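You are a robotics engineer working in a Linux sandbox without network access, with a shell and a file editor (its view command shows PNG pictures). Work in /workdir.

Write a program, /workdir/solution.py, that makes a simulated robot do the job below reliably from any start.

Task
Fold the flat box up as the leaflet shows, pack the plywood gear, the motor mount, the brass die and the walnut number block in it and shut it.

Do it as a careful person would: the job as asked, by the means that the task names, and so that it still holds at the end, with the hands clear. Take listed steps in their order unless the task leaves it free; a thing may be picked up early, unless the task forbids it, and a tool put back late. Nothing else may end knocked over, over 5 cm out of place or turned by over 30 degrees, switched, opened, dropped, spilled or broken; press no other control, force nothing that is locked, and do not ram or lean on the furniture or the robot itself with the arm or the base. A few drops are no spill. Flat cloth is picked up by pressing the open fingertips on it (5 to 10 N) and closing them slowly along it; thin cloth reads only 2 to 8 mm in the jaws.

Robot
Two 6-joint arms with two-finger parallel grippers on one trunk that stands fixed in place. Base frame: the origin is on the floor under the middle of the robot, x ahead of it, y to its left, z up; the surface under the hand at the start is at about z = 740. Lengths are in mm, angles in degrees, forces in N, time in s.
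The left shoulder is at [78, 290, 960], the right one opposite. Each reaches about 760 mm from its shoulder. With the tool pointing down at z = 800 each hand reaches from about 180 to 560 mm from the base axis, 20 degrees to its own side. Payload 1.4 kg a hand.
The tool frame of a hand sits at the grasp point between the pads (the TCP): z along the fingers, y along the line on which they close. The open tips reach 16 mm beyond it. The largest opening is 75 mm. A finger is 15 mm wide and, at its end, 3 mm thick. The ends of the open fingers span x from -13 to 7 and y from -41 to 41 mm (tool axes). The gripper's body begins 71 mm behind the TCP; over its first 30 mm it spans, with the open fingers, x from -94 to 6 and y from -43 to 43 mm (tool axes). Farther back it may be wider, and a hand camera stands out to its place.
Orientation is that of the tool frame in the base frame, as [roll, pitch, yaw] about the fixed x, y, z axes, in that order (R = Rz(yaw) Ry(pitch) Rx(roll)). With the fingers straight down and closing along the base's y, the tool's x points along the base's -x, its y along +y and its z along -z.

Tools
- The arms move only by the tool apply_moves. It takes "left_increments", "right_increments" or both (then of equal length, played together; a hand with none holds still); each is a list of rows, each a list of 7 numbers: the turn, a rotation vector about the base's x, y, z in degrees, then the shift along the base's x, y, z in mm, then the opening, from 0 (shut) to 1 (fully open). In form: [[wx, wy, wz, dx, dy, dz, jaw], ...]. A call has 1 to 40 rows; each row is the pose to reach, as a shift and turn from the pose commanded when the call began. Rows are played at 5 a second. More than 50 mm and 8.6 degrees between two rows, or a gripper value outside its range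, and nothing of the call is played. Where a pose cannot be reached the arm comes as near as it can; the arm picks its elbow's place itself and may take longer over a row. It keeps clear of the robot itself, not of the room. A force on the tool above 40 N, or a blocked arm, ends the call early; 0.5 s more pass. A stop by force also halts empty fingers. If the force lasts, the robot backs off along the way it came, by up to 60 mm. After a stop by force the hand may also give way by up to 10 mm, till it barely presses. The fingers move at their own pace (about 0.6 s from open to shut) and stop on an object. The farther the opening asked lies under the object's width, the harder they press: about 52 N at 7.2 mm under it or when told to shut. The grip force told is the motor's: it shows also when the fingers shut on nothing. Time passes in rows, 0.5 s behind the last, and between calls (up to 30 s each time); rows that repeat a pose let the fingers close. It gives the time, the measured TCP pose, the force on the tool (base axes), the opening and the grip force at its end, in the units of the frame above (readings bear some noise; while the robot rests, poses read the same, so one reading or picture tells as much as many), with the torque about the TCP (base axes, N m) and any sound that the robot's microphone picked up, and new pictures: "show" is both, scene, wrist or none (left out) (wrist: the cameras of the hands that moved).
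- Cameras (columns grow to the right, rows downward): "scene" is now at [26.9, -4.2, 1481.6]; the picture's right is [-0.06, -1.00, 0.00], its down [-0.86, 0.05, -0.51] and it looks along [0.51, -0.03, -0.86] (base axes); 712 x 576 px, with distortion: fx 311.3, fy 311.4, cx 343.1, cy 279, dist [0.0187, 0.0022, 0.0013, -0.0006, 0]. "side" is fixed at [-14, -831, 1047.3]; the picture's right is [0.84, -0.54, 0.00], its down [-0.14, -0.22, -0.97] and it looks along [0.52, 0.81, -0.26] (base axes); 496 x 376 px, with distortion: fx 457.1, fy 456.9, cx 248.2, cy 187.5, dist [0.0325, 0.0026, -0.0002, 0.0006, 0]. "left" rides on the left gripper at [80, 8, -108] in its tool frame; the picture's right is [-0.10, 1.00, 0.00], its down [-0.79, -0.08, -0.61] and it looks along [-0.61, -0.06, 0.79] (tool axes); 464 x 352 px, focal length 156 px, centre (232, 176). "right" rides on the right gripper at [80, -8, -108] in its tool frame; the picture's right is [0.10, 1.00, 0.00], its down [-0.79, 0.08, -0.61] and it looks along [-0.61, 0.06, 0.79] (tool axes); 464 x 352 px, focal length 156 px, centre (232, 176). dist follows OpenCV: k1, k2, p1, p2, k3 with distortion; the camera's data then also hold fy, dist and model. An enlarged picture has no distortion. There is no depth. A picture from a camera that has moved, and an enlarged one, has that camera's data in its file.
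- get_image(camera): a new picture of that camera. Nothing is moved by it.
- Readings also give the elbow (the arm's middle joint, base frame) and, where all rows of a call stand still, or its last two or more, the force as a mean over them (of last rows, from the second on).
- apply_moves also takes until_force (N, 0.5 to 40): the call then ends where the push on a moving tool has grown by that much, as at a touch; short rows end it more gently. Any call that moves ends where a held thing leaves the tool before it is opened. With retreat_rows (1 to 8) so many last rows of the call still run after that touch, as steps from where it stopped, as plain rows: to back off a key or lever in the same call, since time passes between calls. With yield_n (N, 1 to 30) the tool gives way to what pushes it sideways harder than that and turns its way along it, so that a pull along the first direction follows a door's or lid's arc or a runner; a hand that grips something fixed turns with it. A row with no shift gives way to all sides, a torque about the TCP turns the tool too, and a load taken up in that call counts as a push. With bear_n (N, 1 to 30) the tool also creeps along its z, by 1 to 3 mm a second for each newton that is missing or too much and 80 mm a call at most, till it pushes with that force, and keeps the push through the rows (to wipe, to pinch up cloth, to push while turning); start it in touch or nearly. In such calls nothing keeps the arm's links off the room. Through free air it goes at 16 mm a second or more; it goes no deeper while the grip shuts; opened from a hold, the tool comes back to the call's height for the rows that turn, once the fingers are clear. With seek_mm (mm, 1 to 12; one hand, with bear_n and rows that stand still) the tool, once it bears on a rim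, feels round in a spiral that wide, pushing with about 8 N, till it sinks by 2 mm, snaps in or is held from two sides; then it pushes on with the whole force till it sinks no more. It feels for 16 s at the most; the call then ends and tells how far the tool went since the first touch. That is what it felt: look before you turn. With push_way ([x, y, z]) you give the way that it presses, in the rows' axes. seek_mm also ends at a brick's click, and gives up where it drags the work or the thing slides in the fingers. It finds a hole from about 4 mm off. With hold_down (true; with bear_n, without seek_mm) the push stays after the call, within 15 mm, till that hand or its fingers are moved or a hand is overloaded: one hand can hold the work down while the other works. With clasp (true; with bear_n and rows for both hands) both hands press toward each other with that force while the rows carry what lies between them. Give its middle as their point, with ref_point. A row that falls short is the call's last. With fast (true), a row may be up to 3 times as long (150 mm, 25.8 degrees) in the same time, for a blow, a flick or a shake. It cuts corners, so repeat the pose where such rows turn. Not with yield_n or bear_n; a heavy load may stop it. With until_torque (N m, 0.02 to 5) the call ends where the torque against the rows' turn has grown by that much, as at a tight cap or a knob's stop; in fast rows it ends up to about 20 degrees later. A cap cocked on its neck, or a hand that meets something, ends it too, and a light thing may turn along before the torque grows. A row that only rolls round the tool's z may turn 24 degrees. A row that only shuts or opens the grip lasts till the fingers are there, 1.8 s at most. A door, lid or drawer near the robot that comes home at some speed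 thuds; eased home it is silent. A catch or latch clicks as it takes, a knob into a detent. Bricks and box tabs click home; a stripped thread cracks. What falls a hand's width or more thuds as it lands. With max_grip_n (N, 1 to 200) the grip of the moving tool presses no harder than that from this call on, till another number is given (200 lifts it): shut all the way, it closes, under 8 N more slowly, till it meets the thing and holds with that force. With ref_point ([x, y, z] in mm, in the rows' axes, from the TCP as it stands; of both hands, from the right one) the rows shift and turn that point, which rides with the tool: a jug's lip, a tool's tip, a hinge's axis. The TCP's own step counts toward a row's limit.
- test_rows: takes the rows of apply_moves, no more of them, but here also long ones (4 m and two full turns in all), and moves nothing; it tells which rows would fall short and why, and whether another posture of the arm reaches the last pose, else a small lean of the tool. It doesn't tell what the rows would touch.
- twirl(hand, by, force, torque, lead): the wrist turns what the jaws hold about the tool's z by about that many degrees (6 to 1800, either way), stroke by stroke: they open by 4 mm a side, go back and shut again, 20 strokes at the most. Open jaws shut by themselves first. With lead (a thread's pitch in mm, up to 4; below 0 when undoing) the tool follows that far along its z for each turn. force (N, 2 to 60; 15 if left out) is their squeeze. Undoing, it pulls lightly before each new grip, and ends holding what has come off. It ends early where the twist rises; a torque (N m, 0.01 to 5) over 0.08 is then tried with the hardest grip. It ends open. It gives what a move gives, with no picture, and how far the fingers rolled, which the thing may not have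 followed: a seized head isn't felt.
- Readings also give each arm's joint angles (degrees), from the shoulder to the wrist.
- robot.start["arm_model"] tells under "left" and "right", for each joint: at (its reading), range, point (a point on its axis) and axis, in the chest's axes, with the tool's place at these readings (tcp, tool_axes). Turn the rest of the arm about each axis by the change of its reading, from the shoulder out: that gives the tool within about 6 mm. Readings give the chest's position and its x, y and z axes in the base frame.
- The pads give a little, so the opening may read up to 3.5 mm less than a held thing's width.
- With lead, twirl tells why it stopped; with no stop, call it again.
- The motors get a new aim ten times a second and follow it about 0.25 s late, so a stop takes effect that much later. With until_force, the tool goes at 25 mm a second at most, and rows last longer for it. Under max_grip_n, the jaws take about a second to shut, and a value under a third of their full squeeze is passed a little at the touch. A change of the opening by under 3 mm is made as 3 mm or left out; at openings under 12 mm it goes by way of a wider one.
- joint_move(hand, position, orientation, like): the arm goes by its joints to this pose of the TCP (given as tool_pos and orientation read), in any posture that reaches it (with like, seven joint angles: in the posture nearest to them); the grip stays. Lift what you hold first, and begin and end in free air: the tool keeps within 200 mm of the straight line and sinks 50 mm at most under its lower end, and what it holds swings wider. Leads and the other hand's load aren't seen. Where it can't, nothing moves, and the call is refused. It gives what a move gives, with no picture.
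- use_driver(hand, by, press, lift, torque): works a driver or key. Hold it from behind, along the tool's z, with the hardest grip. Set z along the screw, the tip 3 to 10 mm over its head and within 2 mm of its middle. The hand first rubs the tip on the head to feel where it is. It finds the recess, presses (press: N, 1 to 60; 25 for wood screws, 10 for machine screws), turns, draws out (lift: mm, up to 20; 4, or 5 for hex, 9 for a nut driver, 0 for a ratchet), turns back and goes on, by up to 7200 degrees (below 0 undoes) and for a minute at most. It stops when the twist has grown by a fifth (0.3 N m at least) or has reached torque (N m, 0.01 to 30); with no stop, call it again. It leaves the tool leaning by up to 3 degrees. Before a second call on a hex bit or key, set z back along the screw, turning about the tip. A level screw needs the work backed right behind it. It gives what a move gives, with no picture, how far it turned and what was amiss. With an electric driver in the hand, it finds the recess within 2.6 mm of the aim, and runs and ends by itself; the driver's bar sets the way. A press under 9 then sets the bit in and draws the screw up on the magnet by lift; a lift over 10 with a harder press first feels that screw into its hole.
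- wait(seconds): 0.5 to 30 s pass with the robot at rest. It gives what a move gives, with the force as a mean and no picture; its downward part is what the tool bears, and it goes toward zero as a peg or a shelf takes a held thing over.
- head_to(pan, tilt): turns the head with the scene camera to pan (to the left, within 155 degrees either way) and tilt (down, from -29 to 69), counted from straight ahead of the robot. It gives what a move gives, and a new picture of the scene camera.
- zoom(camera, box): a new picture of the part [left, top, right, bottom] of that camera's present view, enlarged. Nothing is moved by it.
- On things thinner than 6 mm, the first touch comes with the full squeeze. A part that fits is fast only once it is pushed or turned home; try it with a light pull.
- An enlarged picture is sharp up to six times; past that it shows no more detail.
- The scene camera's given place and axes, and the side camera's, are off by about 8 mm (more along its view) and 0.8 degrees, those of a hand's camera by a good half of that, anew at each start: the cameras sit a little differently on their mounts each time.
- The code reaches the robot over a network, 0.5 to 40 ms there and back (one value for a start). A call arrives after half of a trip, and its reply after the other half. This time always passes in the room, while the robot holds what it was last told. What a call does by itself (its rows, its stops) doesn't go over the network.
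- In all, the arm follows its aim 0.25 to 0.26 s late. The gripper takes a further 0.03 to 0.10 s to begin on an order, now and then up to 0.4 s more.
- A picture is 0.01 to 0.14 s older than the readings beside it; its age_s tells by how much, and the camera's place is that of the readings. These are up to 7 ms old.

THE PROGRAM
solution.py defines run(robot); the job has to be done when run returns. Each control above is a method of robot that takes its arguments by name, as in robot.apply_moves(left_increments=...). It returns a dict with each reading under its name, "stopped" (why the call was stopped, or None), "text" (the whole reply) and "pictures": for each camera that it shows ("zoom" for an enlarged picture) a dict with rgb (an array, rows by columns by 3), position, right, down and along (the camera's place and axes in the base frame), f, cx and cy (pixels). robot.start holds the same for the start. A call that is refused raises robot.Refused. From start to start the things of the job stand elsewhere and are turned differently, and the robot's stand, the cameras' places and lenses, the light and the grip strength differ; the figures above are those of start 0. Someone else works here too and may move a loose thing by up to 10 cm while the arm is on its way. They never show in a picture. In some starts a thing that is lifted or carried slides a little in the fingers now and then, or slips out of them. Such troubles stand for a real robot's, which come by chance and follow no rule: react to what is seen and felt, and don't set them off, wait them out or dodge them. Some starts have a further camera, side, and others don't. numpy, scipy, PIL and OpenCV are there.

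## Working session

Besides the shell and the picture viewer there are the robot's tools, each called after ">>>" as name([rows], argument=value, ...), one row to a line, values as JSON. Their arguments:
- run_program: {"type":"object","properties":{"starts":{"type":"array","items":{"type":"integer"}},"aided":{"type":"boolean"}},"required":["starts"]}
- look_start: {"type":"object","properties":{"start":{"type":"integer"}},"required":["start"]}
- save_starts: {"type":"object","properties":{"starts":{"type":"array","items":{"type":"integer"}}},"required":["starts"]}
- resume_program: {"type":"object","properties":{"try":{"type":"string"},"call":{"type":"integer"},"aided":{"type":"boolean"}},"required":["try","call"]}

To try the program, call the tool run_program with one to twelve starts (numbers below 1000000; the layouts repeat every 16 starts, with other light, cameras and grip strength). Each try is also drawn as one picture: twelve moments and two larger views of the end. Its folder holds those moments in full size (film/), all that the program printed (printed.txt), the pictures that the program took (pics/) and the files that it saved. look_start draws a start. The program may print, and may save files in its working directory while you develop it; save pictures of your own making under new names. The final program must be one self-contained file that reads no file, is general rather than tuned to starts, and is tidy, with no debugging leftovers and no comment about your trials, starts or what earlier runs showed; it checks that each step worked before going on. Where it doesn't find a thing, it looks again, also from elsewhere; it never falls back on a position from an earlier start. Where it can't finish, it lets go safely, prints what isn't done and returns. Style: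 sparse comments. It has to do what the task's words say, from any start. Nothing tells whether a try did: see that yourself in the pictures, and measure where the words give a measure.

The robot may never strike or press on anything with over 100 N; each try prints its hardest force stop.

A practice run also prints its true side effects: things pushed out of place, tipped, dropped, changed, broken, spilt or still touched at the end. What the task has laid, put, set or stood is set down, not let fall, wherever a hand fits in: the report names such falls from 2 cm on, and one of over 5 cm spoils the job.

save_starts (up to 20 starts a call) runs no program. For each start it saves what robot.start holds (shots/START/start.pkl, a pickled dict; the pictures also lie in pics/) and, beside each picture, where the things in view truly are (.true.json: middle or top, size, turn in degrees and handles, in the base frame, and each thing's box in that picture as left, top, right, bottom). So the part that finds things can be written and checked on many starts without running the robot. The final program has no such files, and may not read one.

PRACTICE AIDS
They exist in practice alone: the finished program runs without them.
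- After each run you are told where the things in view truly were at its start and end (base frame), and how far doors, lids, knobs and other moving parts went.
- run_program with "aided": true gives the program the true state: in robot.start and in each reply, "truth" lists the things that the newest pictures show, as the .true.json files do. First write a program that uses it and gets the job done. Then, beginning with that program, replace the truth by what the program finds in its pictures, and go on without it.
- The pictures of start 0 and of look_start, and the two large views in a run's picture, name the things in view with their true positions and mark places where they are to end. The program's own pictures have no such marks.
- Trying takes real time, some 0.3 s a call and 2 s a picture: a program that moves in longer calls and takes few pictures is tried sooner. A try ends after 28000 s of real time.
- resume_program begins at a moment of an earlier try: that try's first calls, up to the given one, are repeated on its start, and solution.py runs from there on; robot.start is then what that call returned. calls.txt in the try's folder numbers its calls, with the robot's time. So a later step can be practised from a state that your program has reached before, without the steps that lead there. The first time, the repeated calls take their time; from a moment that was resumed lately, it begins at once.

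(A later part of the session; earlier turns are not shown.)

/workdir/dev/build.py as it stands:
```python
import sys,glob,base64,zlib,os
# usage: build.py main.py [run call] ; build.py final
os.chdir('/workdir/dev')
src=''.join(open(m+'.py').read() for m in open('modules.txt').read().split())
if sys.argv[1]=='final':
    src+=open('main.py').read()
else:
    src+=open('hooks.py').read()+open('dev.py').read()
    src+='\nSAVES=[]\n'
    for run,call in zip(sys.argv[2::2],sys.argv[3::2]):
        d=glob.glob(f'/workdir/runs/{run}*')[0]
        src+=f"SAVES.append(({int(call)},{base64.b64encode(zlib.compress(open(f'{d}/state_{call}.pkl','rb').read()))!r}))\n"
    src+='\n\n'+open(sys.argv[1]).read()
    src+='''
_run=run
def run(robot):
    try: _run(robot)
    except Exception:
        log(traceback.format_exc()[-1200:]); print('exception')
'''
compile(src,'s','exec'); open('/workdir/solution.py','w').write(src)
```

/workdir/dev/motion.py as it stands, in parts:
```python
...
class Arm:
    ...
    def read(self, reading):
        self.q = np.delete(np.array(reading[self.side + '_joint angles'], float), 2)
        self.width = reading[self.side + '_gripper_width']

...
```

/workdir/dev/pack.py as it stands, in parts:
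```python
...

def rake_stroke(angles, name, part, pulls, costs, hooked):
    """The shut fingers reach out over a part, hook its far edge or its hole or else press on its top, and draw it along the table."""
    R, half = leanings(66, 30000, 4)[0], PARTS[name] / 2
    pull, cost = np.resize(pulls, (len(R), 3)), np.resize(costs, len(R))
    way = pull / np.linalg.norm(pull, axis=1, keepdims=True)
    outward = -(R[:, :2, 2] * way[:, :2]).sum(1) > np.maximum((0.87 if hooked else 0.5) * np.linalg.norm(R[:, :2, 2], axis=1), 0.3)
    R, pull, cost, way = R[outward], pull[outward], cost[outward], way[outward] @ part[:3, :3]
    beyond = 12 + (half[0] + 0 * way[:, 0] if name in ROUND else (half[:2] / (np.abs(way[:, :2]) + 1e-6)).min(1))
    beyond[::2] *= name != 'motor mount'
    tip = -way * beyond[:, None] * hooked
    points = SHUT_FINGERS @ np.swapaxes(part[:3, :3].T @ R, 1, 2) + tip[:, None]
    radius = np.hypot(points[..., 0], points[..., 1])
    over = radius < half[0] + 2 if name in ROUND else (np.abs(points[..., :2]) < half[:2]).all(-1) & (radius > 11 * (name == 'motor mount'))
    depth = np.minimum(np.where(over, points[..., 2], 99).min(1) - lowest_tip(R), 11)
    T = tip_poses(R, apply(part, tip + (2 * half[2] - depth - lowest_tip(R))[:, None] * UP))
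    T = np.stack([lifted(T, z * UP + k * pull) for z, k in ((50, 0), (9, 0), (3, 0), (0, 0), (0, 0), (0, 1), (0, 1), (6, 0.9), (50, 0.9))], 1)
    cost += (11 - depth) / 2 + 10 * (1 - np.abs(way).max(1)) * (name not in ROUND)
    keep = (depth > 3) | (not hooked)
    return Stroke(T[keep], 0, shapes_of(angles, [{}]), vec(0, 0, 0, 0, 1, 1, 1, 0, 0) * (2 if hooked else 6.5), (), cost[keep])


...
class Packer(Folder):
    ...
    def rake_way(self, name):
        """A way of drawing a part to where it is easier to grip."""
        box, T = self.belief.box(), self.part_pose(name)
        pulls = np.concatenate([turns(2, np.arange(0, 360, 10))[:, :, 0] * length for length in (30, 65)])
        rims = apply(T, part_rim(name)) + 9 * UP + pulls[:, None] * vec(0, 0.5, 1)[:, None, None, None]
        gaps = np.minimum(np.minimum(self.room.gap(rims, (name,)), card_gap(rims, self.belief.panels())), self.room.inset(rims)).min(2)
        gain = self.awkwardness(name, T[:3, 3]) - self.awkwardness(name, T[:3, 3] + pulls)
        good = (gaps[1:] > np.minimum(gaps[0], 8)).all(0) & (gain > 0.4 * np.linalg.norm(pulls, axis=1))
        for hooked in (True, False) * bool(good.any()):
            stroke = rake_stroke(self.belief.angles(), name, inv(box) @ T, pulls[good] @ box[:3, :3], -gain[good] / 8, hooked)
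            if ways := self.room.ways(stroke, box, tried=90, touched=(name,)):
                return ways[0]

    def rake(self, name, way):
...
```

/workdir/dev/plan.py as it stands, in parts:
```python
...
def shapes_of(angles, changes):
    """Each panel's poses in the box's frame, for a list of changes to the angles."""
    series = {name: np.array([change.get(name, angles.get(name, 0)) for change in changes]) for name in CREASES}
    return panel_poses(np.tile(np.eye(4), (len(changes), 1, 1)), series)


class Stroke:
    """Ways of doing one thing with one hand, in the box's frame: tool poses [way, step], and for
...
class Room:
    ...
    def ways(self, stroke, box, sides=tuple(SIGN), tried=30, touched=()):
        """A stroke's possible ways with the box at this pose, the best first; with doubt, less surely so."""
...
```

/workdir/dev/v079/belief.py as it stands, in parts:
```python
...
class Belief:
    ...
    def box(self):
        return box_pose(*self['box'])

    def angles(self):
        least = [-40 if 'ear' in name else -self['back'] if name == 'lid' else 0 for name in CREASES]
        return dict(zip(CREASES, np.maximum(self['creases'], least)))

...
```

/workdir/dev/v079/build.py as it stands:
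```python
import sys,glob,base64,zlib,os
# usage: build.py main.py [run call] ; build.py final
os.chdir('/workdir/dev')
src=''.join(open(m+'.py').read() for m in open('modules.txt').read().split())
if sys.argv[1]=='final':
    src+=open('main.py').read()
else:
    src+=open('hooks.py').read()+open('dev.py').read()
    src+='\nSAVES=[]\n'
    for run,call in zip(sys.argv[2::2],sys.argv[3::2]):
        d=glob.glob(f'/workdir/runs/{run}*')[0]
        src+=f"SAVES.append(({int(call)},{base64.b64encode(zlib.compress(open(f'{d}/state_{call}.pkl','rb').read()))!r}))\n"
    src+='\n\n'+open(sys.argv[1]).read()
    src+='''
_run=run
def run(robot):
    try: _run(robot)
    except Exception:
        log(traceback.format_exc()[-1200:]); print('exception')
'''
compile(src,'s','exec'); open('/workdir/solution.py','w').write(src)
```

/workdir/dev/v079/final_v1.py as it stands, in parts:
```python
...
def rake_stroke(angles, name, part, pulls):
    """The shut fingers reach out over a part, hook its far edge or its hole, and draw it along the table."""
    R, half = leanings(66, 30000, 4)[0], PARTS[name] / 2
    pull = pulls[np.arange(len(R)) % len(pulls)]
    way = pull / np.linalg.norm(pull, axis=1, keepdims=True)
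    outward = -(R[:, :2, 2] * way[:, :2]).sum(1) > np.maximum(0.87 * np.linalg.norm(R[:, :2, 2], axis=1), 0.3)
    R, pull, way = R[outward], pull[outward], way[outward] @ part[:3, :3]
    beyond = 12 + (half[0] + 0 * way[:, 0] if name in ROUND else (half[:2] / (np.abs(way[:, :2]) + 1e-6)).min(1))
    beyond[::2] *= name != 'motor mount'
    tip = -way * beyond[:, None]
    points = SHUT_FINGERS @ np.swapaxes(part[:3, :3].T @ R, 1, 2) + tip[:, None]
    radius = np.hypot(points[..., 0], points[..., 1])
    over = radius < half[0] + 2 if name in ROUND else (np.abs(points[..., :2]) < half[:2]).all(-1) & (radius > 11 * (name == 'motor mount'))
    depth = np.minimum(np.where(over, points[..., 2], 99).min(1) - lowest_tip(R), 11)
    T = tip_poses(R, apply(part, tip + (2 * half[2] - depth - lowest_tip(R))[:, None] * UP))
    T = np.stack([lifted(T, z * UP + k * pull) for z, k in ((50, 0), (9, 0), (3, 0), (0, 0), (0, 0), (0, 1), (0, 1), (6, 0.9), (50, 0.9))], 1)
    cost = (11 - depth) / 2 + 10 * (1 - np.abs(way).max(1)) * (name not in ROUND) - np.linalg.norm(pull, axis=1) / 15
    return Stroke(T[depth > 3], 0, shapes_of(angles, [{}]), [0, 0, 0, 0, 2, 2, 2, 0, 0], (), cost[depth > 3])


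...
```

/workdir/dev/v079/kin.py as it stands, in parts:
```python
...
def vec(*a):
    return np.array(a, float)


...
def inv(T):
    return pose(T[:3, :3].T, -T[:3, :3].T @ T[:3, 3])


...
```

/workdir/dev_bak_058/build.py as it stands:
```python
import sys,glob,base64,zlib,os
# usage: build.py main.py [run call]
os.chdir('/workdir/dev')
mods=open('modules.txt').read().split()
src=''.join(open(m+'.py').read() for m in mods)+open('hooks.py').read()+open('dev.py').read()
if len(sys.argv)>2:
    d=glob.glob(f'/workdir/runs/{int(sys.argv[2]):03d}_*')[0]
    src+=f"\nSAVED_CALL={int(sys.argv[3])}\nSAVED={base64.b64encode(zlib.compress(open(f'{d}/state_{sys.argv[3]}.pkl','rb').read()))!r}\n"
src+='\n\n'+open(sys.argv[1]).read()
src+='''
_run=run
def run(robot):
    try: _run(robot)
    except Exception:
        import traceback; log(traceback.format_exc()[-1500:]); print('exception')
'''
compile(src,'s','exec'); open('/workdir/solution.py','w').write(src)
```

```bash
cd /workdir/dev; python3 - <<'E'
s=open('pack.py').read()
def sub(a,b):
    global s
    assert s.count(a)==1,(a,s.count(a))
    s=s.replace(a,b)
sub("def rake_stroke(angles, name, part, pulls, costs, hooked):","def rake_stroke(angles, name, part, pulls, costs):")
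sub("hook its far edge or its hole or else press on its top, and draw","hook its far edge or its hole, and draw")
sub("(0.87 if hooked else 0.5) * np","0.87 * np")
sub("tip = -way * beyond[:, None] * hooked","tip = -way * beyond[:, None]")
sub("    keep = (depth > 3) | (not hooked)\n    return Stroke(T[keep], 0, shapes_of(angles, [{}]), vec(0, 0, 0, 0, 1, 1, 1, 0, 0) * (2 if hooked else 6.5), (), cost[keep])",
    "    return Stroke(T[depth > 3], 0, shapes_of(angles, [{}]), vec(0, 0, 0, 0, 2, 2, 2, 0, 0), (), cost[depth > 3])")
sub("""        for hooked in (True, False) * bool(good.any()):
            stroke = rake_stroke(self.belief.angles(), name, inv(box) @ T, pulls[good] @ box[:3, :3], -gain[good] / 8, hooked)
            if ways := self.room.ways(stroke, box, tried=90, touched=(name,)):
                return ways[0]
""","""        if not good.any():
            return None
        stroke = rake_stroke(self.belief.angles(), name, inv(box) @ T, pulls[good] @ box[:3, :3], -gain[good] / 8)
        return next(iter(self.room.ways(stroke, box, tried=90, touched=(name,))), None)
""")
open('pack.py','w').write(s)
E
grep -n "hooked" *.py | grep -v final_v1 | head; cat plan.py
```

```text
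PANEL_BOUNDS = {name: (outline(name, -CARD / 2).min(0), outline(name, CARD / 2).max(0)) for name in PANELS}
PARKS = [vec(a, b, c, d, 90, 0) for a in (-5, -25, -45, -70) for b, c, d in ((5, 95, 65), (-20, 90, 70))]


def table_slack(balls, part=np.s_[:]):
    """Clearance beyond what is needed, in mm, as in the two below."""
    height = balls[..., 2] - RADII[part] - TABLE_Z
    return np.where(IS_TIP[part], 8 * (height + 2.5), np.where(IS_FINGER[part], 4 * height, height - 10)).min(-1)


def box_slack(balls, panels, touched=(), part=np.s_[:], keen=4):
    slack = 99
    for name, T in panels.items():
        gap = block_gap(seen_from(T, balls), *PANEL_BOUNDS[name]) - RADII[part]
        near = 99 if name in touched else keen * (gap - 0.5)
        slack = np.minimum(slack, np.where(IS_FINGER[part], near, gap - 5).min(-1))
    return slack


def card_gap(points, panels):
    return np.min([block_gap(apply(inv(T), points), *PANEL_BOUNDS[name]) for name, T in panels.items()], 0)


def shapes_of(angles, changes):
    """Each panel's poses in the box's frame, for a list of changes to the angles."""
    series = {name: np.array([change.get(name, angles.get(name, 0)) for change in changes]) for name in CREASES}
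    return panel_poses(np.tile(np.eye(4), (len(changes), 1, 1)), series)


class Stroke:
    """Ways of doing one thing with one hand, in the box's frame: tool poses [way, step], and for
    each step the opening, the downward push and the box's shape. Ways that foul the box are dropped."""

    def __init__(self, T, opening, shapes, press=0.0, touched=(), cost=0.0):
        self.opening, self.press = (np.broadcast_to(a, T.shape[1]).astype(float) for a in (opening, press))
        self.shapes = shapes
        balls = hand_balls(T, self.opening)
        slack = np.minimum(table_slack(balls + FLOOR_Z * UP, HAND), box_slack(balls, shapes, touched, HAND)).min(1)
        keep = slack > 0
        self.T, self.slack, self.cost = T[keep], slack[keep], np.broadcast_to(cost, len(T))[keep]


class Way:
    """One of a stroke's ways, by one hand."""

    def __init__(self, stroke, side, index, score, q, balls):
        self.side, self.score, self.q, self.balls = side, score, q, balls
        self.T, self.opening, self.pushes = stroke.T[index], stroke.opening, -np.outer(stroke.press, UP)


class Room:
    """What stands round the box, as blocks (pose, low corner, high corner)."""
    margin = 10

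    def __init__(self):
        self.blocks, self.table = {}, None
        self.doubt, self.chance = 0, np.random.default_rng(5)

    @contextmanager
    def without(self, names):
        blocks = {name: self.blocks.pop(name) for name in names if name in self.blocks}
        yield
        self.blocks.update(blocks)

    def inset(self, points):
        """How far inside the table's edge these points lie."""
        return -block_gap(apply(inv(self.table[0]), points), *self.table[1:])

    def slack(self, balls, touched=()):
        slack = np.minimum(body_gap(balls) - 14, table_slack(balls))
        for name, (T, low, high) in self.blocks.items():
            gap = block_gap(seen_from(T, balls), low, high) - RADII
            near = 99 if name in touched else 2 * (gap - 3)
            slack = np.minimum(slack, np.where(IS_FINGER, near, gap - self.margin).min(-1))
        return slack

    def gap(self, points, but=()):
        """How far these points are from the trunk and from what stands round the box."""
        gaps = [block_gap(apply(inv(T), points), low, high) for name, (T, low, high) in self.blocks.items() if name not in but]
        return np.min(gaps + [block_gap(points, *TRUNK)], 0)

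    def ways(self, stroke, box, sides=tuple(SIGN), tried=30, touched=()):
        """A stroke's possible ways with the box at this pose, the best first; with doubt, less surely so."""
        found = []
        for side in sides:
            q = many_ik(side, box @ stroke.T)
            room = 2 * (joint_room(q).min(1) - 5)
            room[np.abs(np.diff(q, axis=1)).max((1, 2), initial=0) > 100] = -1
            slack = np.minimum(room, stroke.slack)
            bonus = 0.1 * np.minimum(room, 40) - stroke.cost - np.maximum(80 - q[..., 2].min(1), 0) / 8
            bonus += self.chance.uniform(-1.5, 1.5, len(q)) * self.doubt
            order = np.argsort(-np.minimum(slack, 12) - bonus)
            order = order[slack[order] > 0]
            if len(order) > tried:
                order = order[np.r_[np.arange(tried // 3), np.linspace(tried // 3, len(order) - 1, tried - tried // 3).astype(int)]]
            balls = arm_balls(side, q[order], stroke.opening)
            slack = np.minimum(slack[order], self.slack(balls, touched).min(1))
            order, balls, slack = order[slack > 0], balls[slack > 0], slack[slack > 0]
            slack = np.minimum(slack, box_slack(seen_from(box, balls[..., ~HAND, :]), stroke.shapes, (), ~HAND).min(1))
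            if stroke.press.any():
                driven = q[order] + deflection(side, q[order], -np.outer(stroke.press, UP))
                slack = np.minimum(slack, body_gap(arm_balls(side, driven, stroke.opening)).min(1) - 12)
                slack = np.minimum(slack, 2 * (joint_room(driven).min(1) - 3))
                slack = np.minimum(slack, self.inset(balls[:, stroke.press > 0][:, :, IS_TIP]).max(2).min(1) - 4)
            found += [Way(stroke, side, i, min(s, 12) + bonus[i], q[i], b) for i, s, b in zip(order, slack, balls) if s > 0]
        return sorted(found, key=lambda way: -way.score)

    def pair(self, ways, hold, box):
        """The best of these ways together with a way of holding by the other hand, and their score."""
        holds, best = self.ways(hold, box, sorted({OTHER[way.side] for way in ways}), 60), None
        for way in ways:
            others = [h for h in holds if h.side != way.side]
            if not others or best and way.score + others[0].score < best[0]:
                continue
            raised, pressed = np.array([h.balls[[0, -1], None] for h in others]).swapaxes(0, 1)
            gaps = np.minimum(arms_gap(pressed, way.balls[::2]).min(1) - 24, arms_gap(raised, way.balls[[-3, -1]]).min(1) - 18)
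            for other, gap in zip(others, gaps):
                score = way.score + other.score + min(gap - 25, 0) / 2
                if gap > 0 and (not best or score > best[0]):
                    best = score, way, other
        return best

    def route(self, side, start, goal, opening, other, boxes, loaded, berth):
        """Joint angles to pass through on a free way from start to goal, or None."""
        def slack(q):
            balls = arm_balls(side, q, opening)
            spare = np.minimum(self.slack(balls), box_slack(balls, boxes, keen=0.7)) - 9
            spare = np.minimum(spare, np.minimum(arms_gap(balls, other), body_gap(balls)) - 18 - berth)
            spare = np.minimum(spare, 2 * (balls[..., IS_TIP, 2].min(-1) - TABLE_Z - 25))
            if loaded:
                load = balls[..., IS_TIP, :].mean(-2) + 10 * UP
                spare = np.minimum(spare, np.minimum(self.gap(load), card_gap(load, boxes)) - 42)
            return np.minimum(spare, 4 * (joint_room(q) - 3))

        ends = np.minimum(slack(np.array([start, goal])) - 3, 0)

        def free(a, b):
            q = np.linspace(a, b, int(np.abs(b - a).max() / 2) + 2)
            floors = [least + 2 * np.maximum(np.abs(q - end).max(1) - 9, 0) for end, least in zip((start, goal), ends)]
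            return (slack(q) >= np.minimum(np.minimum(*floors), 0)).all()

        if free(start, goal):
            return [goal]
        rng = np.random.default_rng(0)
        raised = [many_ik(side, lifted(fk(side, q), (0, 0, z))) for q in (start, goal) for z in (40, 90)]
        around = [end + rng.normal(0, 1, (25, 6)) * (12, 12, 15, 20, 15, 20) for end in (start, goal, (start + goal) / 2)]
        stops = np.concatenate([raised, PARKS, *around])
        stops = stops[slack(stops) > 4]
        length = lambda a, b: np.abs((a - b) * (1.3, 1.3, 1, 0.7, 0.6, 0.4)).max()
        stops = sorted(stops, key=lambda q: length(start, q) + length(q, goal))[:40]
        firsts, lasts = [], []
        for q in stops:
            first, last = free(start, q), free(q, goal)
            if first and last:
                return [q, goal]
            firsts += [q] * int(first)
            lasts += [q] * int(last)
        for a, b in sorted(((a, b) for a in firsts for b in lasts), key=lambda ab: length(start, ab[0]) + length(*ab) + length(ab[1], goal))[:80]:
            if free(a, b):
                return [a, b, goal]


def leanings(most, count, seed=0):
    """Orientations with the fingers within so many degrees of straight down, and their tilts."""
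    rng = np.random.default_rng(seed)
    tilt, toward, yaw = most * rng.random(count) ** 0.7, rng.uniform(0, 360, count), rng.uniform(0, 360, count)
    return turns(2, toward) @ turns(1, tilt) @ turns(2, yaw - toward) @ DOWN, tilt


def hover(T, height=78):
    return lifted(T, np.maximum(height - T[..., 2, 3] - 16 * T[..., 2, 2], 30)[..., None] * UP)


class Mover(Rig):
    """Brings the hands to where they work, round whatever is in the way."""

    def __init__(self, robot):
        super().__init__(robot)
        self.room = Room()

    def balls(self, side):
        arm = self.arms[side]
        return arm_balls(side, many_ik(side, arm.aimed()), 75 * arm.jaw)

    def try_go(self, side, goal, opening):
        """Goes to these joint angles by a free way; by a wider one if the robot balks at it."""
        arm = self.arms[side]
        if not arm.in_step and not self.carried:
            self.settle(side)
        for berth in (0, 25):
            start = many_ik(side, arm.aimed())
            widest = max(opening, 75 * arm.jaw, arm.width)
            stops = self.room.route(side, start, goal, widest, self.balls(OTHER[side]), self.belief.panels(), self.carried, berth)
            if stops is None:
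                return False
            path = []
            for a, b in zip([start] + stops, stops):
                n = int(np.abs((b - a) * (1.2, 1.2, 1, 0.8, 0.8, 0.7)).max() / 5.5) + 1
                path += [fk(side, q) for q in np.linspace(a, b, n + 1)[1:]]
            with suppress(Shortfall):
                self.play({side: path + path[-1:]}, {side: opening / 75}, free=True)
                return True
        return False

    def park(self, side, clear_of=None, parks=PARKS):
        for q in parks:
            balls = arm_balls(side, q, 75)
            spare = min(self.room.slack(balls), box_slack(balls, self.belief.panels()))
            if spare > 15 and (clear_of is None or arms_gap(balls, clear_of).min() > 35):
                if self.try_go(side, q, 75 * self.arms[side].jaw):
                    return True
        return False

    def make_room(self, way):
        if arms_gap(self.balls(OTHER[way.side]), way.balls).min() < 30:
            if not self.park(OTHER[way.side], way.balls) and not (self.park(way.side) and self.park(OTHER[way.side], way.balls)):
                raise Mishap('the arms are in each other\'s way')

    def go(self, way, step=0, opening=None, alone=True):
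        """Brings a hand to a pose of its way; if it works alone, the other arm may have to give way."""
        move = lambda: self.try_go(way.side, way.q[step], way.opening[step] if opening is None else opening)
        if not (move() or alone and self.park(OTHER[way.side], way.balls) and move() or self.park(way.side) and move()):
            raise Mishap('there is no free way for the %s hand' % way.side)

    def follow(self, side, T, opening=None, pushes=None, mm=14.0, **options):
        """Passes through these poses from where the hand is, in short rows."""
        arm = self.arms[side]
        T = np.reshape(T, (-1, 4, 4))
        opening = np.broadcast_to(75 * arm.jaw if opening is None else opening, len(T))
        pushes = np.broadcast_to(np.zeros(3) if pushes is None else pushes, (len(T), 3))
        path, jaws, forces, last = [], [], [], (arm.aimed(), 75 * arm.jaw, arm.push)
        for step in zip(T, opening, pushes):
            part = line(last[0], step[0], mm, 7, (step[1] - last[1]) / 9 * last[2].any())
            path += part
            jaws += list(np.linspace(last[1], step[1], len(part) + 1)[1:] / 75)
            forces += list(np.linspace(last[2], step[2], len(part) + 1)[1:])
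            last = step
        self.play({side: path}, {side: jaws}, {side: forces}, **options)

    def force(self, side, goal, opening, limit, lag, tries=4, upward=True):
        """Goes to a pose against a load, leaning harder while the hand falls behind. Gives by how much it still does."""
        for _ in range(tries):
            self.follow(side, goal, opening, mm=10)
            behind = self.arms[side].insist(goal, limit, upward)
            if behind < lag:
                break
        return behind

    def withdraw(self):
        """Lets go and lifts whichever hand is down at the work. A part that is still held is set down first."""
        for side, arm in self.arms.items():
            arm.load, arm.most_lean = np.zeros(6), Arm.most_lean
            for turn in range(4):
                if self.carried and self.carried[0] == side and arm.width > 20:
                    with suppress(Mishap):
                        self.set_down(side, turn)
        self.carried = None
        for side in 2 * list(SIGN):
            with suppress(Mishap):
                self.let_go(side)

    def set_down(self, side, turn):
        """Takes a part back to where it lay, or in the last turn lowers it where it is."""
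        T, (above, down) = self.arms[side].tool(), self.carried[1]
        if turn == 3:
            down = lifted(T, (down[2, 3] - T[2, 3]) * UP)
        over = [lifted(T, max(above[2, 3] - T[2, 3], 0) * UP), above] * bool(np.hypot(*(T - down)[:2, 3]) > 15)
        self.follow(side, over + [down, down], 0, mm=10)
        self.carried = None

    def let_go(self, side):
        arm = self.arms[side]
        T = arm.tool()
        if apply(T, TIP)[2] < TABLE_Z + 70:
            self.play({side: [T] * 3}, {side: min(arm.width + 14, 75) / 75 * (arm.width > 1)}, max_grip_n=200)
            self.follow(side, [lifted(T, -12 * T[:3, 2]), hover(lifted(T, -16 * T[:3, 2]), FLOOR_Z + 95)])

    def leave(self):
        self.withdraw()
        for side in SIGN:
            try:
                self.park(side)
            except Mishap:
                self.withdraw()
```

```bash
cd /workdir/dev; cat r_all.py; python3 build.py final && cp /workdir/solution.py final_v2.py; python3 build.py r_all.py && echo built; df -h /workdir | tail -1; du -sh /workdir/runs
```

```text
def run(robot):
    staged(Logged(Spy(robot)))
built
/dev/vda        252G  7.1G   75G   9% /
5.6G	/workdir/runs
```

>>> run_program(starts=[80,81,94,95,90,106,87,91,83,85,89,92], aided=true)

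```text
start 80: the program ran to its end; ended at 1190 s after 583 calls; force stops 1, the hardest at 40 N; side effects: none; picture: runs/086_start80/film.png
truly, at the start (base frame, mm): flat box middle [368.0, -81.0, 741.0], turned 158.0 degrees; plywood gear middle [698.0, 20.0, 749.0], turned 1.0 degrees; flat box inside top [368.0, -83.0, 743.0], turned 158.0 degrees; motor mount middle [769.0, -110.0, 748.0], turned 160.0 degrees; brass die middle [742.0, 139.0, 748.0], turned -130.0 degrees; walnut number block middle [573.0, 48.0, 749.0], turned 91.0 degrees; flat box right front ear middle [305.0, 60.0, 741.0], turned to -0.0 degrees (shut 90.0, open 0.0); flat box inner wall middle [430.0, 71.0, 741.0], turned to -0.0 degrees (shut 90.0, open 0.0); flat box wall top middle [419.0, 45.0, 741.0], turned to -0.0 degrees (shut 90.0, open 0.0); flat box front wall middle [408.0, 18.0, 741.0], turned to -0.0 degrees (shut 90.0, open 0.0); flat box right side middle [264.0, -39.0, 741.0], turned to 0.0 degrees (shut 90.0, open 0.0); flat box back wall middle [328.0, -181.0, 741.0], turned to -0.0 degrees (shut 90.0, open 0.0); flat box right back ear middle [225.0, -138.0, 741.0], turned to 0.0 degrees (shut 90.0, open 0.0); flat box lid middle [290.0, -275.0, 741.0], turned to 0.0 degrees (shut 90.0, open 0.0); flat box left back ear middle [432.0, -222.0, 741.0], turned to 0.0 degrees (shut 90.0, open 0.0); flat box left side middle [472.0, -123.0, 741.0], turned to 0.0 degrees (shut 90.0, open 0.0)
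truly, at the end (base frame, mm): flat box middle [379.0, -22.0, 741.0], turned 163.0 degrees; plywood gear middle [399.0, -69.0, 752.0], turned 8.0 degrees; flat box inside top [378.0, -24.0, 743.0], turned 163.0 degrees; motor mount middle [420.0, -9.0, 751.0], turned 163.0 degrees; brass die middle [332.0, -49.0, 751.0], turned 84.0 degrees; walnut number block middle [351.0, 4.0, 752.0], turned 74.0 degrees; box leaflet middle [482.0, -419.0, 873.0], turned -145.0 degrees; flat box left back ear middle [412.0, -114.0, 767.0], turned to 89.4 degrees (shut 90.0, open 0.0); flat box back wall middle [355.0, -101.0, 767.0], turned to 87.4 degrees (shut 90.0, open 0.0); carriage middle [594.0, 233.0, 754.0], turned -124.0 degrees; flat box wall top middle [402.0, 53.0, 793.0], turned to 81.9 degrees (shut 90.0, open 0.0); flat box right front ear middle [348.0, 69.0, 766.0], turned to 89.6 degrees (shut 90.0, open 0.0); flat box right back ear middle [301.0, -80.0, 766.0], turned to 90.0 degrees (shut 90.0, open 0.0); flat box front wall middle [403.0, 56.0, 767.0], turned to 89.5 degrees (shut 90.0, open 0.0); flat box lid flap middle [399.0, 45.0, 775.0], turned to 88.2 degrees (shut 90.0, open 0.0); flat box inner wall middle [401.0, 49.0, 768.0], turned to 97.2 degrees (shut 90.0, open 0.0)
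truly, parts that move: flat box right front ear turns from 90 (shut) to 0 (open) degrees: -0 at the start, -8.6 to 147.5 on the way, 89.6 at the end; flat box inner wall turns from 90 (shut) to 0 (open) degrees: -0 at the start, -0.5 to 124 on the way, 97.2 at the end; flat box wall top turns from 90 (shut) to 0 (open) degrees: -0 at the start, -0.2 to 82.8 on the way, 81.9 at the end; flat box front wall turns from 90 (shut) to 0 (open) degrees: -0 at the start, -0.4 to 92.2 on the way, 89.5 at the end; flat box right side turns from 90 (shut) to 0 (open) degrees: 0 at the start, 0 to 140.3 on the way, 91.4 at the end; flat box back wall turns from 90 (shut) to 0 (open) degrees: -0 at the start, -0.9 to 90.5 on the way, 87.4 at the end; flat box right back ear turns from 90 (shut) to 0 (open) degrees: 0 at the start, -8.8 to 157.9 on the way, 90 at the end; flat box lid turns from 90 (shut) to 0 (open) degrees: 0 at the start, -1.9 to 92 on the way, 91.3 at the end
finished

start 81: the program ran to its end; ended at 1069 s after 521 calls; force stops 0; side effects: none; picture: runs/086_start81/film.png
truly, at the start (base frame, mm): flat box middle [308.0, 12.0, 741.0], turned 148.0 degrees; plywood gear middle [253.0, 311.0, 749.0], turned 123.0 degrees; flat box inside top [307.0, 10.0, 743.0], turned 148.0 degrees; motor mount middle [359.0, 331.0, 748.0], turned 83.0 degrees; brass die middle [296.0, 526.0, 748.0], turned 19.0 degrees; walnut number block middle [382.0, 502.0, 749.0], turned 118.0 degrees; flat box right side middle [213.0, 71.0, 741.0], turned to 0.0 degrees (shut 90.0, open 0.0); carriage middle [255.0, 435.0, 754.0], turned -79.0 degrees; flat box back wall middle [251.0, -79.0, 741.0], turned to -0.0 degrees (shut 90.0, open 0.0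); flat box front wall middle [365.0, 102.0, 741.0], turned to -0.0 degrees (shut 90.0, open 0.0); flat box right back ear middle [156.0, -19.0, 741.0], turned to 0.0 degrees (shut 90.0, open 0.0); flat box right front ear middle [270.0, 162.0, 741.0], turned to -0.0 degrees (shut 90.0, open 0.0); flat box wall top middle [380.0, 127.0, 741.0], turned to -0.0 degrees (shut 90.0, open 0.0); flat box left side middle [403.0, -48.0, 741.0], turned to -0.0 degrees (shut 90.0, open 0.0); flat box inner wall middle [396.0, 151.0, 741.0], turned to -0.0 degrees (shut 90.0, open 0.0); flat box left back ear middle [346.0, -138.0, 741.0], turned to 0.0 degrees (shut 90.0, open 0.0)
truly, at the end (base frame, mm): flat box middle [373.0, -70.0, 741.0], turned 171.0 degrees; plywood gear middle [338.0, -42.0, 752.0], turned -43.0 degrees; flat box inside top [373.0, -72.0, 743.0], turned 171.0 degrees; motor mount middle [411.0, -58.0, 751.0], turned -9.0 degrees; brass die middle [332.0, -108.0, 751.0], turned -132.0 degrees; walnut number block middle [393.0, -112.0, 752.0], turned -10.0 degrees; flat box left back ear middle [418.0, -157.0, 767.0], turned to 89.4 degrees (shut 90.0, open 0.0); flat box back wall middle [360.0, -152.0, 767.0], turned to 87.4 degrees (shut 90.0, open 0.0); carriage middle [255.0, 435.0, 754.0], turned -79.0 degrees; flat box right back ear middle [303.0, -139.0, 767.0], turned to 89.4 degrees (shut 90.0, open 0.0); flat box lid middle [372.0, -78.0, 795.0], turned to 91.0 degrees (shut 90.0, open 0.0); guide rod middle [445.0, -580.0, 809.0], turned -90.0 degrees; flat box left lid wing middle [452.0, -86.0, 775.0], turned to 94.1 degrees (shut 90.0, open 0.0); flat box left side middle [459.0, -84.0, 767.0], turned to 89.5 degrees (shut 90.0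, open 0.0); flat box right lid wing middle [291.0, -61.0, 775.0], turned to 88.9 degrees (shut 90.0, open 0.0); flat box right side middle [287.0, -57.0, 767.0], turned to 89.5 degrees (shut 90.0, open 0.0)
truly, parts that move: flat box right side turns from 90 (shut) to 0 (open) degrees: 0 at the start, 0 to 135.7 on the way, 89.5 at the end; flat box back wall turns from 90 (shut) to 0 (open) degrees: -0 at the start, -0.6 to 90.5 on the way, 87.4 at the end; flat box front wall turns from 90 (shut) to 0 (open) degrees: -0 at the start, -0.3 to 90.7 on the way, 89.5 at the end; flat box right back ear turns from 90 (shut) to 0 (open) degrees: 0 at the start, -2.6 to 152.8 on the way, 89.4 at the end; flat box right front ear turns from 90 (shut) to 0 (open) degrees: -0 at the start, -2.6 to 146.7 on the way, 89.6 at the end; flat box wall top turns from 90 (shut) to 0 (open) degrees: -0 at the start, -0.1 to 80.8 on the way, 80.1 at the end; flat box left side turns from 90 (shut) to 0 (open) degrees: -0 at the start, -0 to 141.2 on the way, 89.5 at the end; flat box inner wall turns from 90 (shut) to 0 (open) degrees: -0 at the start, -0.1 to 124.4 on the way, 99 at the end
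finished

start 94: the program ran to its end; ended at 1181 s after 563 calls; force stops 0; side effects: none; picture: runs/086_start94/film.png
truly, at the start (base frame, mm): flat box middle [325.0, -154.0, 741.0], turned 123.0 degrees; plywood gear middle [702.0, 154.0, 749.0], turned 101.0 degrees; flat box inside top [324.0, -155.0, 743.0], turned 123.0 degrees; motor mount middle [558.0, -33.0, 748.0], turned 109.0 degrees; brass die middle [504.0, 60.0, 748.0], turned 18.0 degrees; walnut number block middle [713.0, -9.0, 749.0], turned 27.0 degrees; flat box right side middle [264.0, -60.0, 741.0], turned to -0.0 degrees (shut 90.0, open 0.0); flat box back wall middle [236.0, -213.0, 741.0], turned to -0.0 degrees (shut 90.0, open 0.0); flat box front wall middle [415.0, -96.0, 741.0], turned to -0.0 degrees (shut 90.0, open 0.0); flat box right back ear middle [175.0, -119.0, 741.0], turned to 0.0 degrees (shut 90.0, open 0.0); flat box right front ear middle [354.0, -2.0, 741.0], turned to -0.0 degrees (shut 90.0, open 0.0); flat box left side middle [387.0, -248.0, 741.0], turned to 0.0 degrees (shut 90.0, open 0.0); flat box wall top middle [439.0, -80.0, 741.0], turned to -0.0 degrees (shut 90.0, open 0.0); flat box inner wall middle [463.0, -64.0, 741.0], turned to -0.0 degrees (shut 90.0, open 0.0); flat box left back ear middle [297.0, -307.0, 741.0], turned to 0.0 degrees (shut 90.0, open 0.0); flat box left front ear middle [477.0, -189.0, 741.0], turned to -0.0 degrees (shut 90.0, open 0.0)
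truly, at the end (base frame, mm): flat box middle [383.0, -75.0, 741.0], turned 167.0 degrees; plywood gear middle [426.0, -57.0, 752.0], turned 23.0 degrees; flat box inside top [382.0, -77.0, 743.0], turned 167.0 degrees; motor mount middle [409.0, -119.0, 751.0], turned 77.0 degrees; brass die middle [340.0, -106.0, 751.0], turned 152.0 degrees; walnut number block middle [353.0, -43.0, 752.0], turned -13.0 degrees; flat box left back ear middle [422.0, -165.0, 767.0], turned to 89.4 degrees (shut 90.0, open 0.0); flat box back wall middle [364.0, -156.0, 767.0], turned to 87.4 degrees (shut 90.0, open 0.0); box leaflet middle [613.0, -401.0, 873.0], turned -134.0 degrees; flat box right back ear middle [308.0, -138.0, 767.0], turned to 89.4 degrees (shut 90.0, open 0.0); flat box lid middle [381.0, -82.0, 795.0], turned to 90.9 degrees (shut 90.0, open 0.0); flat box left lid wing middle [461.0, -97.0, 775.0], turned to 93.0 degrees (shut 90.0, open 0.0); flat box left side middle [467.0, -95.0, 767.0], turned to 89.5 degrees (shut 90.0, open 0.0); flat box right lid wing middle [303.0, -60.0, 775.0], turned to 91.9 degrees (shut 90.0, open 0.0); flat box right side middle [298.0, -55.0, 767.0], turned to 89.5 degrees (shut 90.0, open 0.0); carriage middle [594.0, 163.0, 754.0], turned -124.0 degrees
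truly, parts that move: flat box right side turns from 90 (shut) to 0 (open) degrees: -0 at the start, -0 to 140.5 on the way, 89.5 at the end; flat box back wall turns from 90 (shut) to 0 (open) degrees: -0 at the start, -0.3 to 90.5 on the way, 87.4 at the end; flat box front wall turns from 90 (shut) to 0 (open) degrees: -0 at the start, -0.2 to 90.6 on the way, 89.5 at the end; flat box right back ear turns from 90 (shut) to 0 (open) degrees: 0 at the start, -9.1 to 156.3 on the way, 89.4 at the end; flat box right front ear turns from 90 (shut) to 0 (open) degrees: -0 at the start, -8.9 to 146.6 on the way, 89.6 at the end; flat box left side turns from 90 (shut) to 0 (open) degrees: 0 at the start, 0 to 140.3 on the way, 89.5 at the end; flat box wall top turns from 90 (shut) to 0 (open) degrees: -0 at the start, -0 to 80.4 on the way, 79.3 at the end; flat box inner wall turns from 90 (shut) to 0 (open) degrees: -0 at the start, -0 to 121.6 on the way, 99.7 at the end
finished

start 95: the program ran to its end; ended at 1195 s after 586 calls; force stops 1, the hardest at 40 N; side effects: none; picture: runs/086_start95/film.png
truly, at the start (base frame, mm): flat box middle [345.0, -180.0, 741.0], turned 112.0 degrees; plywood gear middle [511.0, 93.0, 749.0], turned -29.0 degrees; flat box inside top [344.0, -181.0, 743.0], turned 112.0 degrees; motor mount middle [609.0, -89.0, 748.0], turned 149.0 degrees; brass die middle [656.0, -37.0, 748.0], turned 114.0 degrees; walnut number block middle [710.0, 95.0, 749.0], turned 30.0 degrees; flat box back wall middle [246.0, -220.0, 741.0], turned to -0.0 degrees (shut 90.0, open 0.0); flat box left side middle [387.0, -284.0, 741.0], turned to 0.0 degrees (shut 90.0, open 0.0); flat box left back ear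 middle [288.0, -324.0, 741.0], turned to 0.0 degrees (shut 90.0, open 0.0); flat box front wall middle [445.0, -140.0, 741.0], turned to -0.0 degrees (shut 90.0, open 0.0); flat box right side middle [303.0, -76.0, 741.0], turned to 0.0 degrees (shut 90.0, open 0.0); flat box right back ear middle [204.0, -116.0, 741.0], turned to 0.0 degrees (shut 90.0, open 0.0); flat box left front ear middle [487.0, -244.0, 741.0], turned to -0.0 degrees (shut 90.0, open 0.0); flat box lid middle [151.0, -258.0, 741.0], turned to 0.0 degrees (shut 90.0, open 0.0); flat box wall top middle [471.0, -129.0, 741.0], turned to -0.0 degrees (shut 90.0, open 0.0); flat box left lid wing middle [186.0, -354.0, 741.0], turned to 0.0 degrees (shut 90.0, open 0.0)
truly, at the end (base frame, mm): flat box middle [389.0, -62.0, 741.0], turned 166.0 degrees; plywood gear middle [363.0, -34.0, 752.0], turned 4.0 degrees; flat box inside top [389.0, -64.0, 743.0], turned 166.0 degrees; motor mount middle [426.0, -52.0, 751.0], turned 76.0 degrees; brass die middle [347.0, -95.0, 751.0], turned 96.0 degrees; walnut number block middle [411.0, -117.0, 752.0], turned -14.0 degrees; box leaflet middle [541.0, -462.0, 873.0], turned -139.0 degrees; flat box left back ear middle [427.0, -152.0, 767.0], turned to 89.4 degrees (shut 90.0, open 0.0); flat box back wall middle [370.0, -142.0, 767.0], turned to 87.4 degrees (shut 90.0, open 0.0); flat box right back ear middle [314.0, -124.0, 767.0], turned to 89.4 degrees (shut 90.0, open 0.0); flat box lid middle [388.0, -69.0, 794.0], turned to 91.2 degrees (shut 90.0, open 0.0); flat box left lid wing middle [467.0, -85.0, 775.0], turned to 92.8 degrees (shut 90.0, open 0.0); flat box left side middle [474.0, -83.0, 767.0], turned to 89.5 degrees (shut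 90.0, open 0.0); carriage middle [594.0, 163.0, 754.0], turned -124.0 degrees; flat box right lid wing middle [309.0, -46.0, 775.0], turned to 89.1 degrees (shut 90.0, open 0.0); flat box wall top middle [408.0, 14.0, 793.0], turned to 77.7 degrees (shut 90.0, open 0.0)
truly, parts that move: flat box back wall turns from 90 (shut) to 0 (open) degrees: -0 at the start, -0.2 to 90.5 on the way, 87.4 at the end; flat box left side turns from 90 (shut) to 0 (open) degrees: 0 at the start, 0 to 140.9 on the way, 89.5 at the end; flat box left back ear turns from 90 (shut) to 0 (open) degrees: 0 at the start, -10 to 157.9 on the way, 89.4 at the end; flat box front wall turns from 90 (shut) to 0 (open) degrees: -0 at the start, -0.4 to 90.7 on the way, 89.6 at the end; flat box right side turns from 90 (shut) to 0 (open) degrees: 0 at the start, 0 to 140.8 on the way, 89.5 at the end; flat box right back ear turns from 90 (shut) to 0 (open) degrees: 0 at the start, -9.8 to 152.9 on the way, 89.4 at the end; flat box left front ear turns from 90 (shut) to 0 (open) degrees: -0 at the start, -9.8 to 140.9 on the way, 89.6 at the end; flat box lid turns from 90 (shut) to 0 (open) degrees: 0 at the start, -1.3 to 92 on the way, 91.2 at the end
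finished

start 90: the program ran to its end; ended at 1289 s after 650 calls; force stops 1, the hardest at 40 N; side effects: slide bridge was pushed out of place; picture: runs/086_start90/film.png
truly, at the start (base frame, mm): flat box middle [323.0, -173.0, 741.0], turned 138.0 degrees; plywood gear middle [554.0, 11.0, 749.0], turned 29.0 degrees; flat box inside top [322.0, -174.0, 743.0], turned 138.0 degrees; motor mount middle [667.0, -63.0, 748.0], turned 62.0 degrees; brass die middle [580.0, -116.0, 748.0], turned 37.0 degrees; walnut number block middle [675.0, 75.0, 749.0], turned 173.0 degrees; flat box back wall middle [251.0, -253.0, 741.0], turned to -0.0 degrees (shut 90.0, open 0.0); flat box left side middle [406.0, -248.0, 741.0], turned to 0.0 degrees (shut 90.0, open 0.0); flat box left back ear middle [335.0, -327.0, 741.0], turned to 0.0 degrees (shut 90.0, open 0.0); flat box right front ear middle [311.0, -18.0, 741.0], turned to -0.0 degrees (shut 90.0, open 0.0); flat box right side middle [239.0, -98.0, 741.0], turned to 0.0 degrees (shut 90.0, open 0.0); flat box front wall middle [395.0, -93.0, 741.0], turned to -0.0 degrees (shut 90.0, open 0.0); flat box right back ear middle [168.0, -178.0, 741.0], turned to 0.0 degrees (shut 90.0, open 0.0); flat box lid middle [183.0, -329.0, 741.0], turned to 0.0 degrees (shut 90.0, open 0.0); flat box left front ear middle [478.0, -168.0, 741.0], turned to -0.0 degrees (shut 90.0, open 0.0); flat box left lid wing middle [257.0, -399.0, 741.0], turned to 0.0 degrees (shut 90.0, open 0.0)
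truly, at the end (base frame, mm): flat box middle [402.0, -90.0, 741.0], turned 158.0 degrees; plywood gear middle [378.0, -55.0, 752.0], turned 101.0 degrees; flat box inside top [402.0, -92.0, 743.0], turned 158.0 degrees; motor mount middle [422.0, -138.0, 751.0], turned -23.0 degrees; brass die middle [441.0, -82.0, 751.0], turned 132.0 degrees; walnut number block middle [357.0, -115.0, 752.0], turned 158.0 degrees; box leaflet middle [476.0, -488.0, 873.0], turned -139.0 degrees; flat box left back ear middle [427.0, -185.0, 767.0], turned to 89.4 degrees (shut 90.0, open 0.0); flat box back wall middle [372.0, -167.0, 767.0], turned to 87.4 degrees (shut 90.0, open 0.0); flat box right back ear middle [319.0, -142.0, 767.0], turned to 89.4 degrees (shut 90.0, open 0.0); flat box lid middle [400.0, -97.0, 794.0], turned to 91.2 degrees (shut 90.0, open 0.0); flat box left lid wing middle [476.0, -124.0, 775.0], turned to 93.8 degrees (shut 90.0, open 0.0); flat box left side middle [483.0, -123.0, 767.0], turned to 89.5 degrees (shut 90.0, open 0.0); carriage middle [523.0, 163.0, 754.0], turned -124.0 degrees; flat box right lid wing middle [326.0, -64.0, 775.0], turned to 92.7 degrees (shut 90.0, open 0.0); flat box right side middle [322.0, -58.0, 767.0], turned to 89.5 degrees (shut 90.0, open 0.0)
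truly, parts that move: flat box back wall turns from 90 (shut) to 0 (open) degrees: -0 at the start, -0.5 to 90.5 on the way, 87.4 at the end; flat box left side turns from 90 (shut) to 0 (open) degrees: 0 at the start, 0 to 138.5 on the way, 89.5 at the end; flat box left back ear turns from 90 (shut) to 0 (open) degrees: 0 at the start, -8.1 to 157.7 on the way, 89.4 at the end; flat box right front ear turns from 90 (shut) to 0 (open) degrees: -0 at the start, -3.1 to 144.3 on the way, 89.6 at the end; flat box right side turns from 90 (shut) to 0 (open) degrees: 0 at the start, 0 to 136 on the way, 89.5 at the end; flat box front wall turns from 90 (shut) to 0 (open) degrees: -0 at the start, -0.3 to 93.6 on the way, 89.5 at the end; flat box right back ear turns from 90 (shut) to 0 (open) degrees: 0 at the start, -3.1 to 153.2 on the way, 89.4 at the end; flat box lid turns from 90 (shut) to 0 (open) degrees: 0 at the start, -0.8 to 92.1 on the way, 91.2 at the end
finished

start 106: the program ran to its end; ended at 1219 s after 584 calls; force stops 1, the hardest at 40 N; side effects: none; picture: runs/086_start106/film.png
truly, at the start (base frame, mm): flat box middle [323.0, -173.0, 741.0], turned 138.0 degrees; plywood gear middle [554.0, 11.0, 749.0], turned 29.0 degrees; flat box inside top [322.0, -174.0, 743.0], turned 138.0 degrees; motor mount middle [667.0, -63.0, 748.0], turned 62.0 degrees; brass die middle [580.0, -116.0, 748.0], turned 37.0 degrees; walnut number block middle [675.0, 75.0, 749.0], turned 173.0 degrees; flat box left side middle [406.0, -248.0, 741.0], turned to 0.0 degrees (shut 90.0, open 0.0); flat box left back ear middle [335.0, -327.0, 741.0], turned to 0.0 degrees (shut 90.0, open 0.0); flat box back wall middle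 [251.0, -253.0, 741.0], turned to -0.0 degrees (shut 90.0, open 0.0); flat box left front ear middle [478.0, -168.0, 741.0], turned to -0.0 degrees (shut 90.0, open 0.0); flat box front wall middle [395.0, -93.0, 741.0], turned to -0.0 degrees (shut 90.0, open 0.0); flat box left lid wing middle [257.0, -399.0, 741.0], turned to 0.0 degrees (shut 90.0, open 0.0); flat box lid middle [183.0, -329.0, 741.0], turned to 0.0 degrees (shut 90.0, open 0.0); box leaflet middle [476.0, -488.0, 873.0], turned -139.0 degrees; flat box wall top middle [414.0, -71.0, 741.0], turned to -0.0 degrees (shut 90.0, open 0.0); flat box right side middle [239.0, -98.0, 741.0], turned to 0.0 degrees (shut 90.0, open 0.0)
truly, at the end (base frame, mm): flat box middle [413.0, -81.0, 741.0], turned 160.0 degrees; plywood gear middle [433.0, -131.0, 752.0], turned 28.0 degrees; flat box inside top [412.0, -83.0, 743.0], turned 160.0 degrees; motor mount middle [452.0, -67.0, 751.0], turned -21.0 degrees; brass die middle [383.0, -47.0, 751.0], turned 112.0 degrees; walnut number block middle [371.0, -109.0, 752.0], turned 160.0 degrees; box leaflet middle [476.0, -488.0, 873.0], turned -139.0 degrees; flat box left back ear middle [441.0, -175.0, 767.0], turned to 89.4 degrees (shut 90.0, open 0.0); flat box back wall middle [385.0, -159.0, 767.0], turned to 87.4 degrees (shut 90.0, open 0.0); flat box right back ear middle [332.0, -136.0, 767.0], turned to 89.4 degrees (shut 90.0, open 0.0); flat box lid middle [410.0, -88.0, 794.0], turned to 91.2 degrees (shut 90.0, open 0.0); flat box left lid wing middle [488.0, -112.0, 775.0], turned to 93.4 degrees (shut 90.0, open 0.0); carriage middle [523.0, 163.0, 754.0], turned -124.0 degrees; flat box left side middle [494.0, -110.0, 767.0], turned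 to 89.5 degrees (shut 90.0, open 0.0); flat box right lid wing middle [335.0, -57.0, 775.0], turned to 92.5 degrees (shut 90.0, open 0.0); flat box right side middle [331.0, -52.0, 767.0], turned to 89.5 degrees (shut 90.0, open 0.0)
truly, parts that move: flat box left side turns from 90 (shut) to 0 (open) degrees: 0 at the start, 0 to 140.5 on the way, 89.5 at the end; flat box left back ear turns from 90 (shut) to 0 (open) degrees: 0 at the start, -9.2 to 146 on the way, 89.4 at the end; flat box back wall turns from 90 (shut) to 0 (open) degrees: -0 at the start, -0.4 to 90.5 on the way, 87.4 at the end; flat box left front ear turns from 90 (shut) to 0 (open) degrees: -0 at the start, -9 to 148.6 on the way, 89.6 at the end; flat box front wall turns from 90 (shut) to 0 (open) degrees: -0 at the start, -0.3 to 91.2 on the way, 89.5 at the end; flat box left lid wing turns from 90 (shut) to 0 (open) degrees: 0 at the start, 0 to 156.6 on the way, 93.4 at the end; flat box lid turns from 90 (shut) to 0 (open) degrees: 0 at the start, -1.2 to 92 on the way, 91.2 at the end; flat box wall top turns from 90 (shut) to 0 (open) degrees: -0 at the start, -0.1 to 81 on the way, 80.2 at the end
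finished

start 87: the program ran to its end; ended at 1321 s after 679 calls; force stops 0; side effects: none; picture: runs/086_start87/film.png
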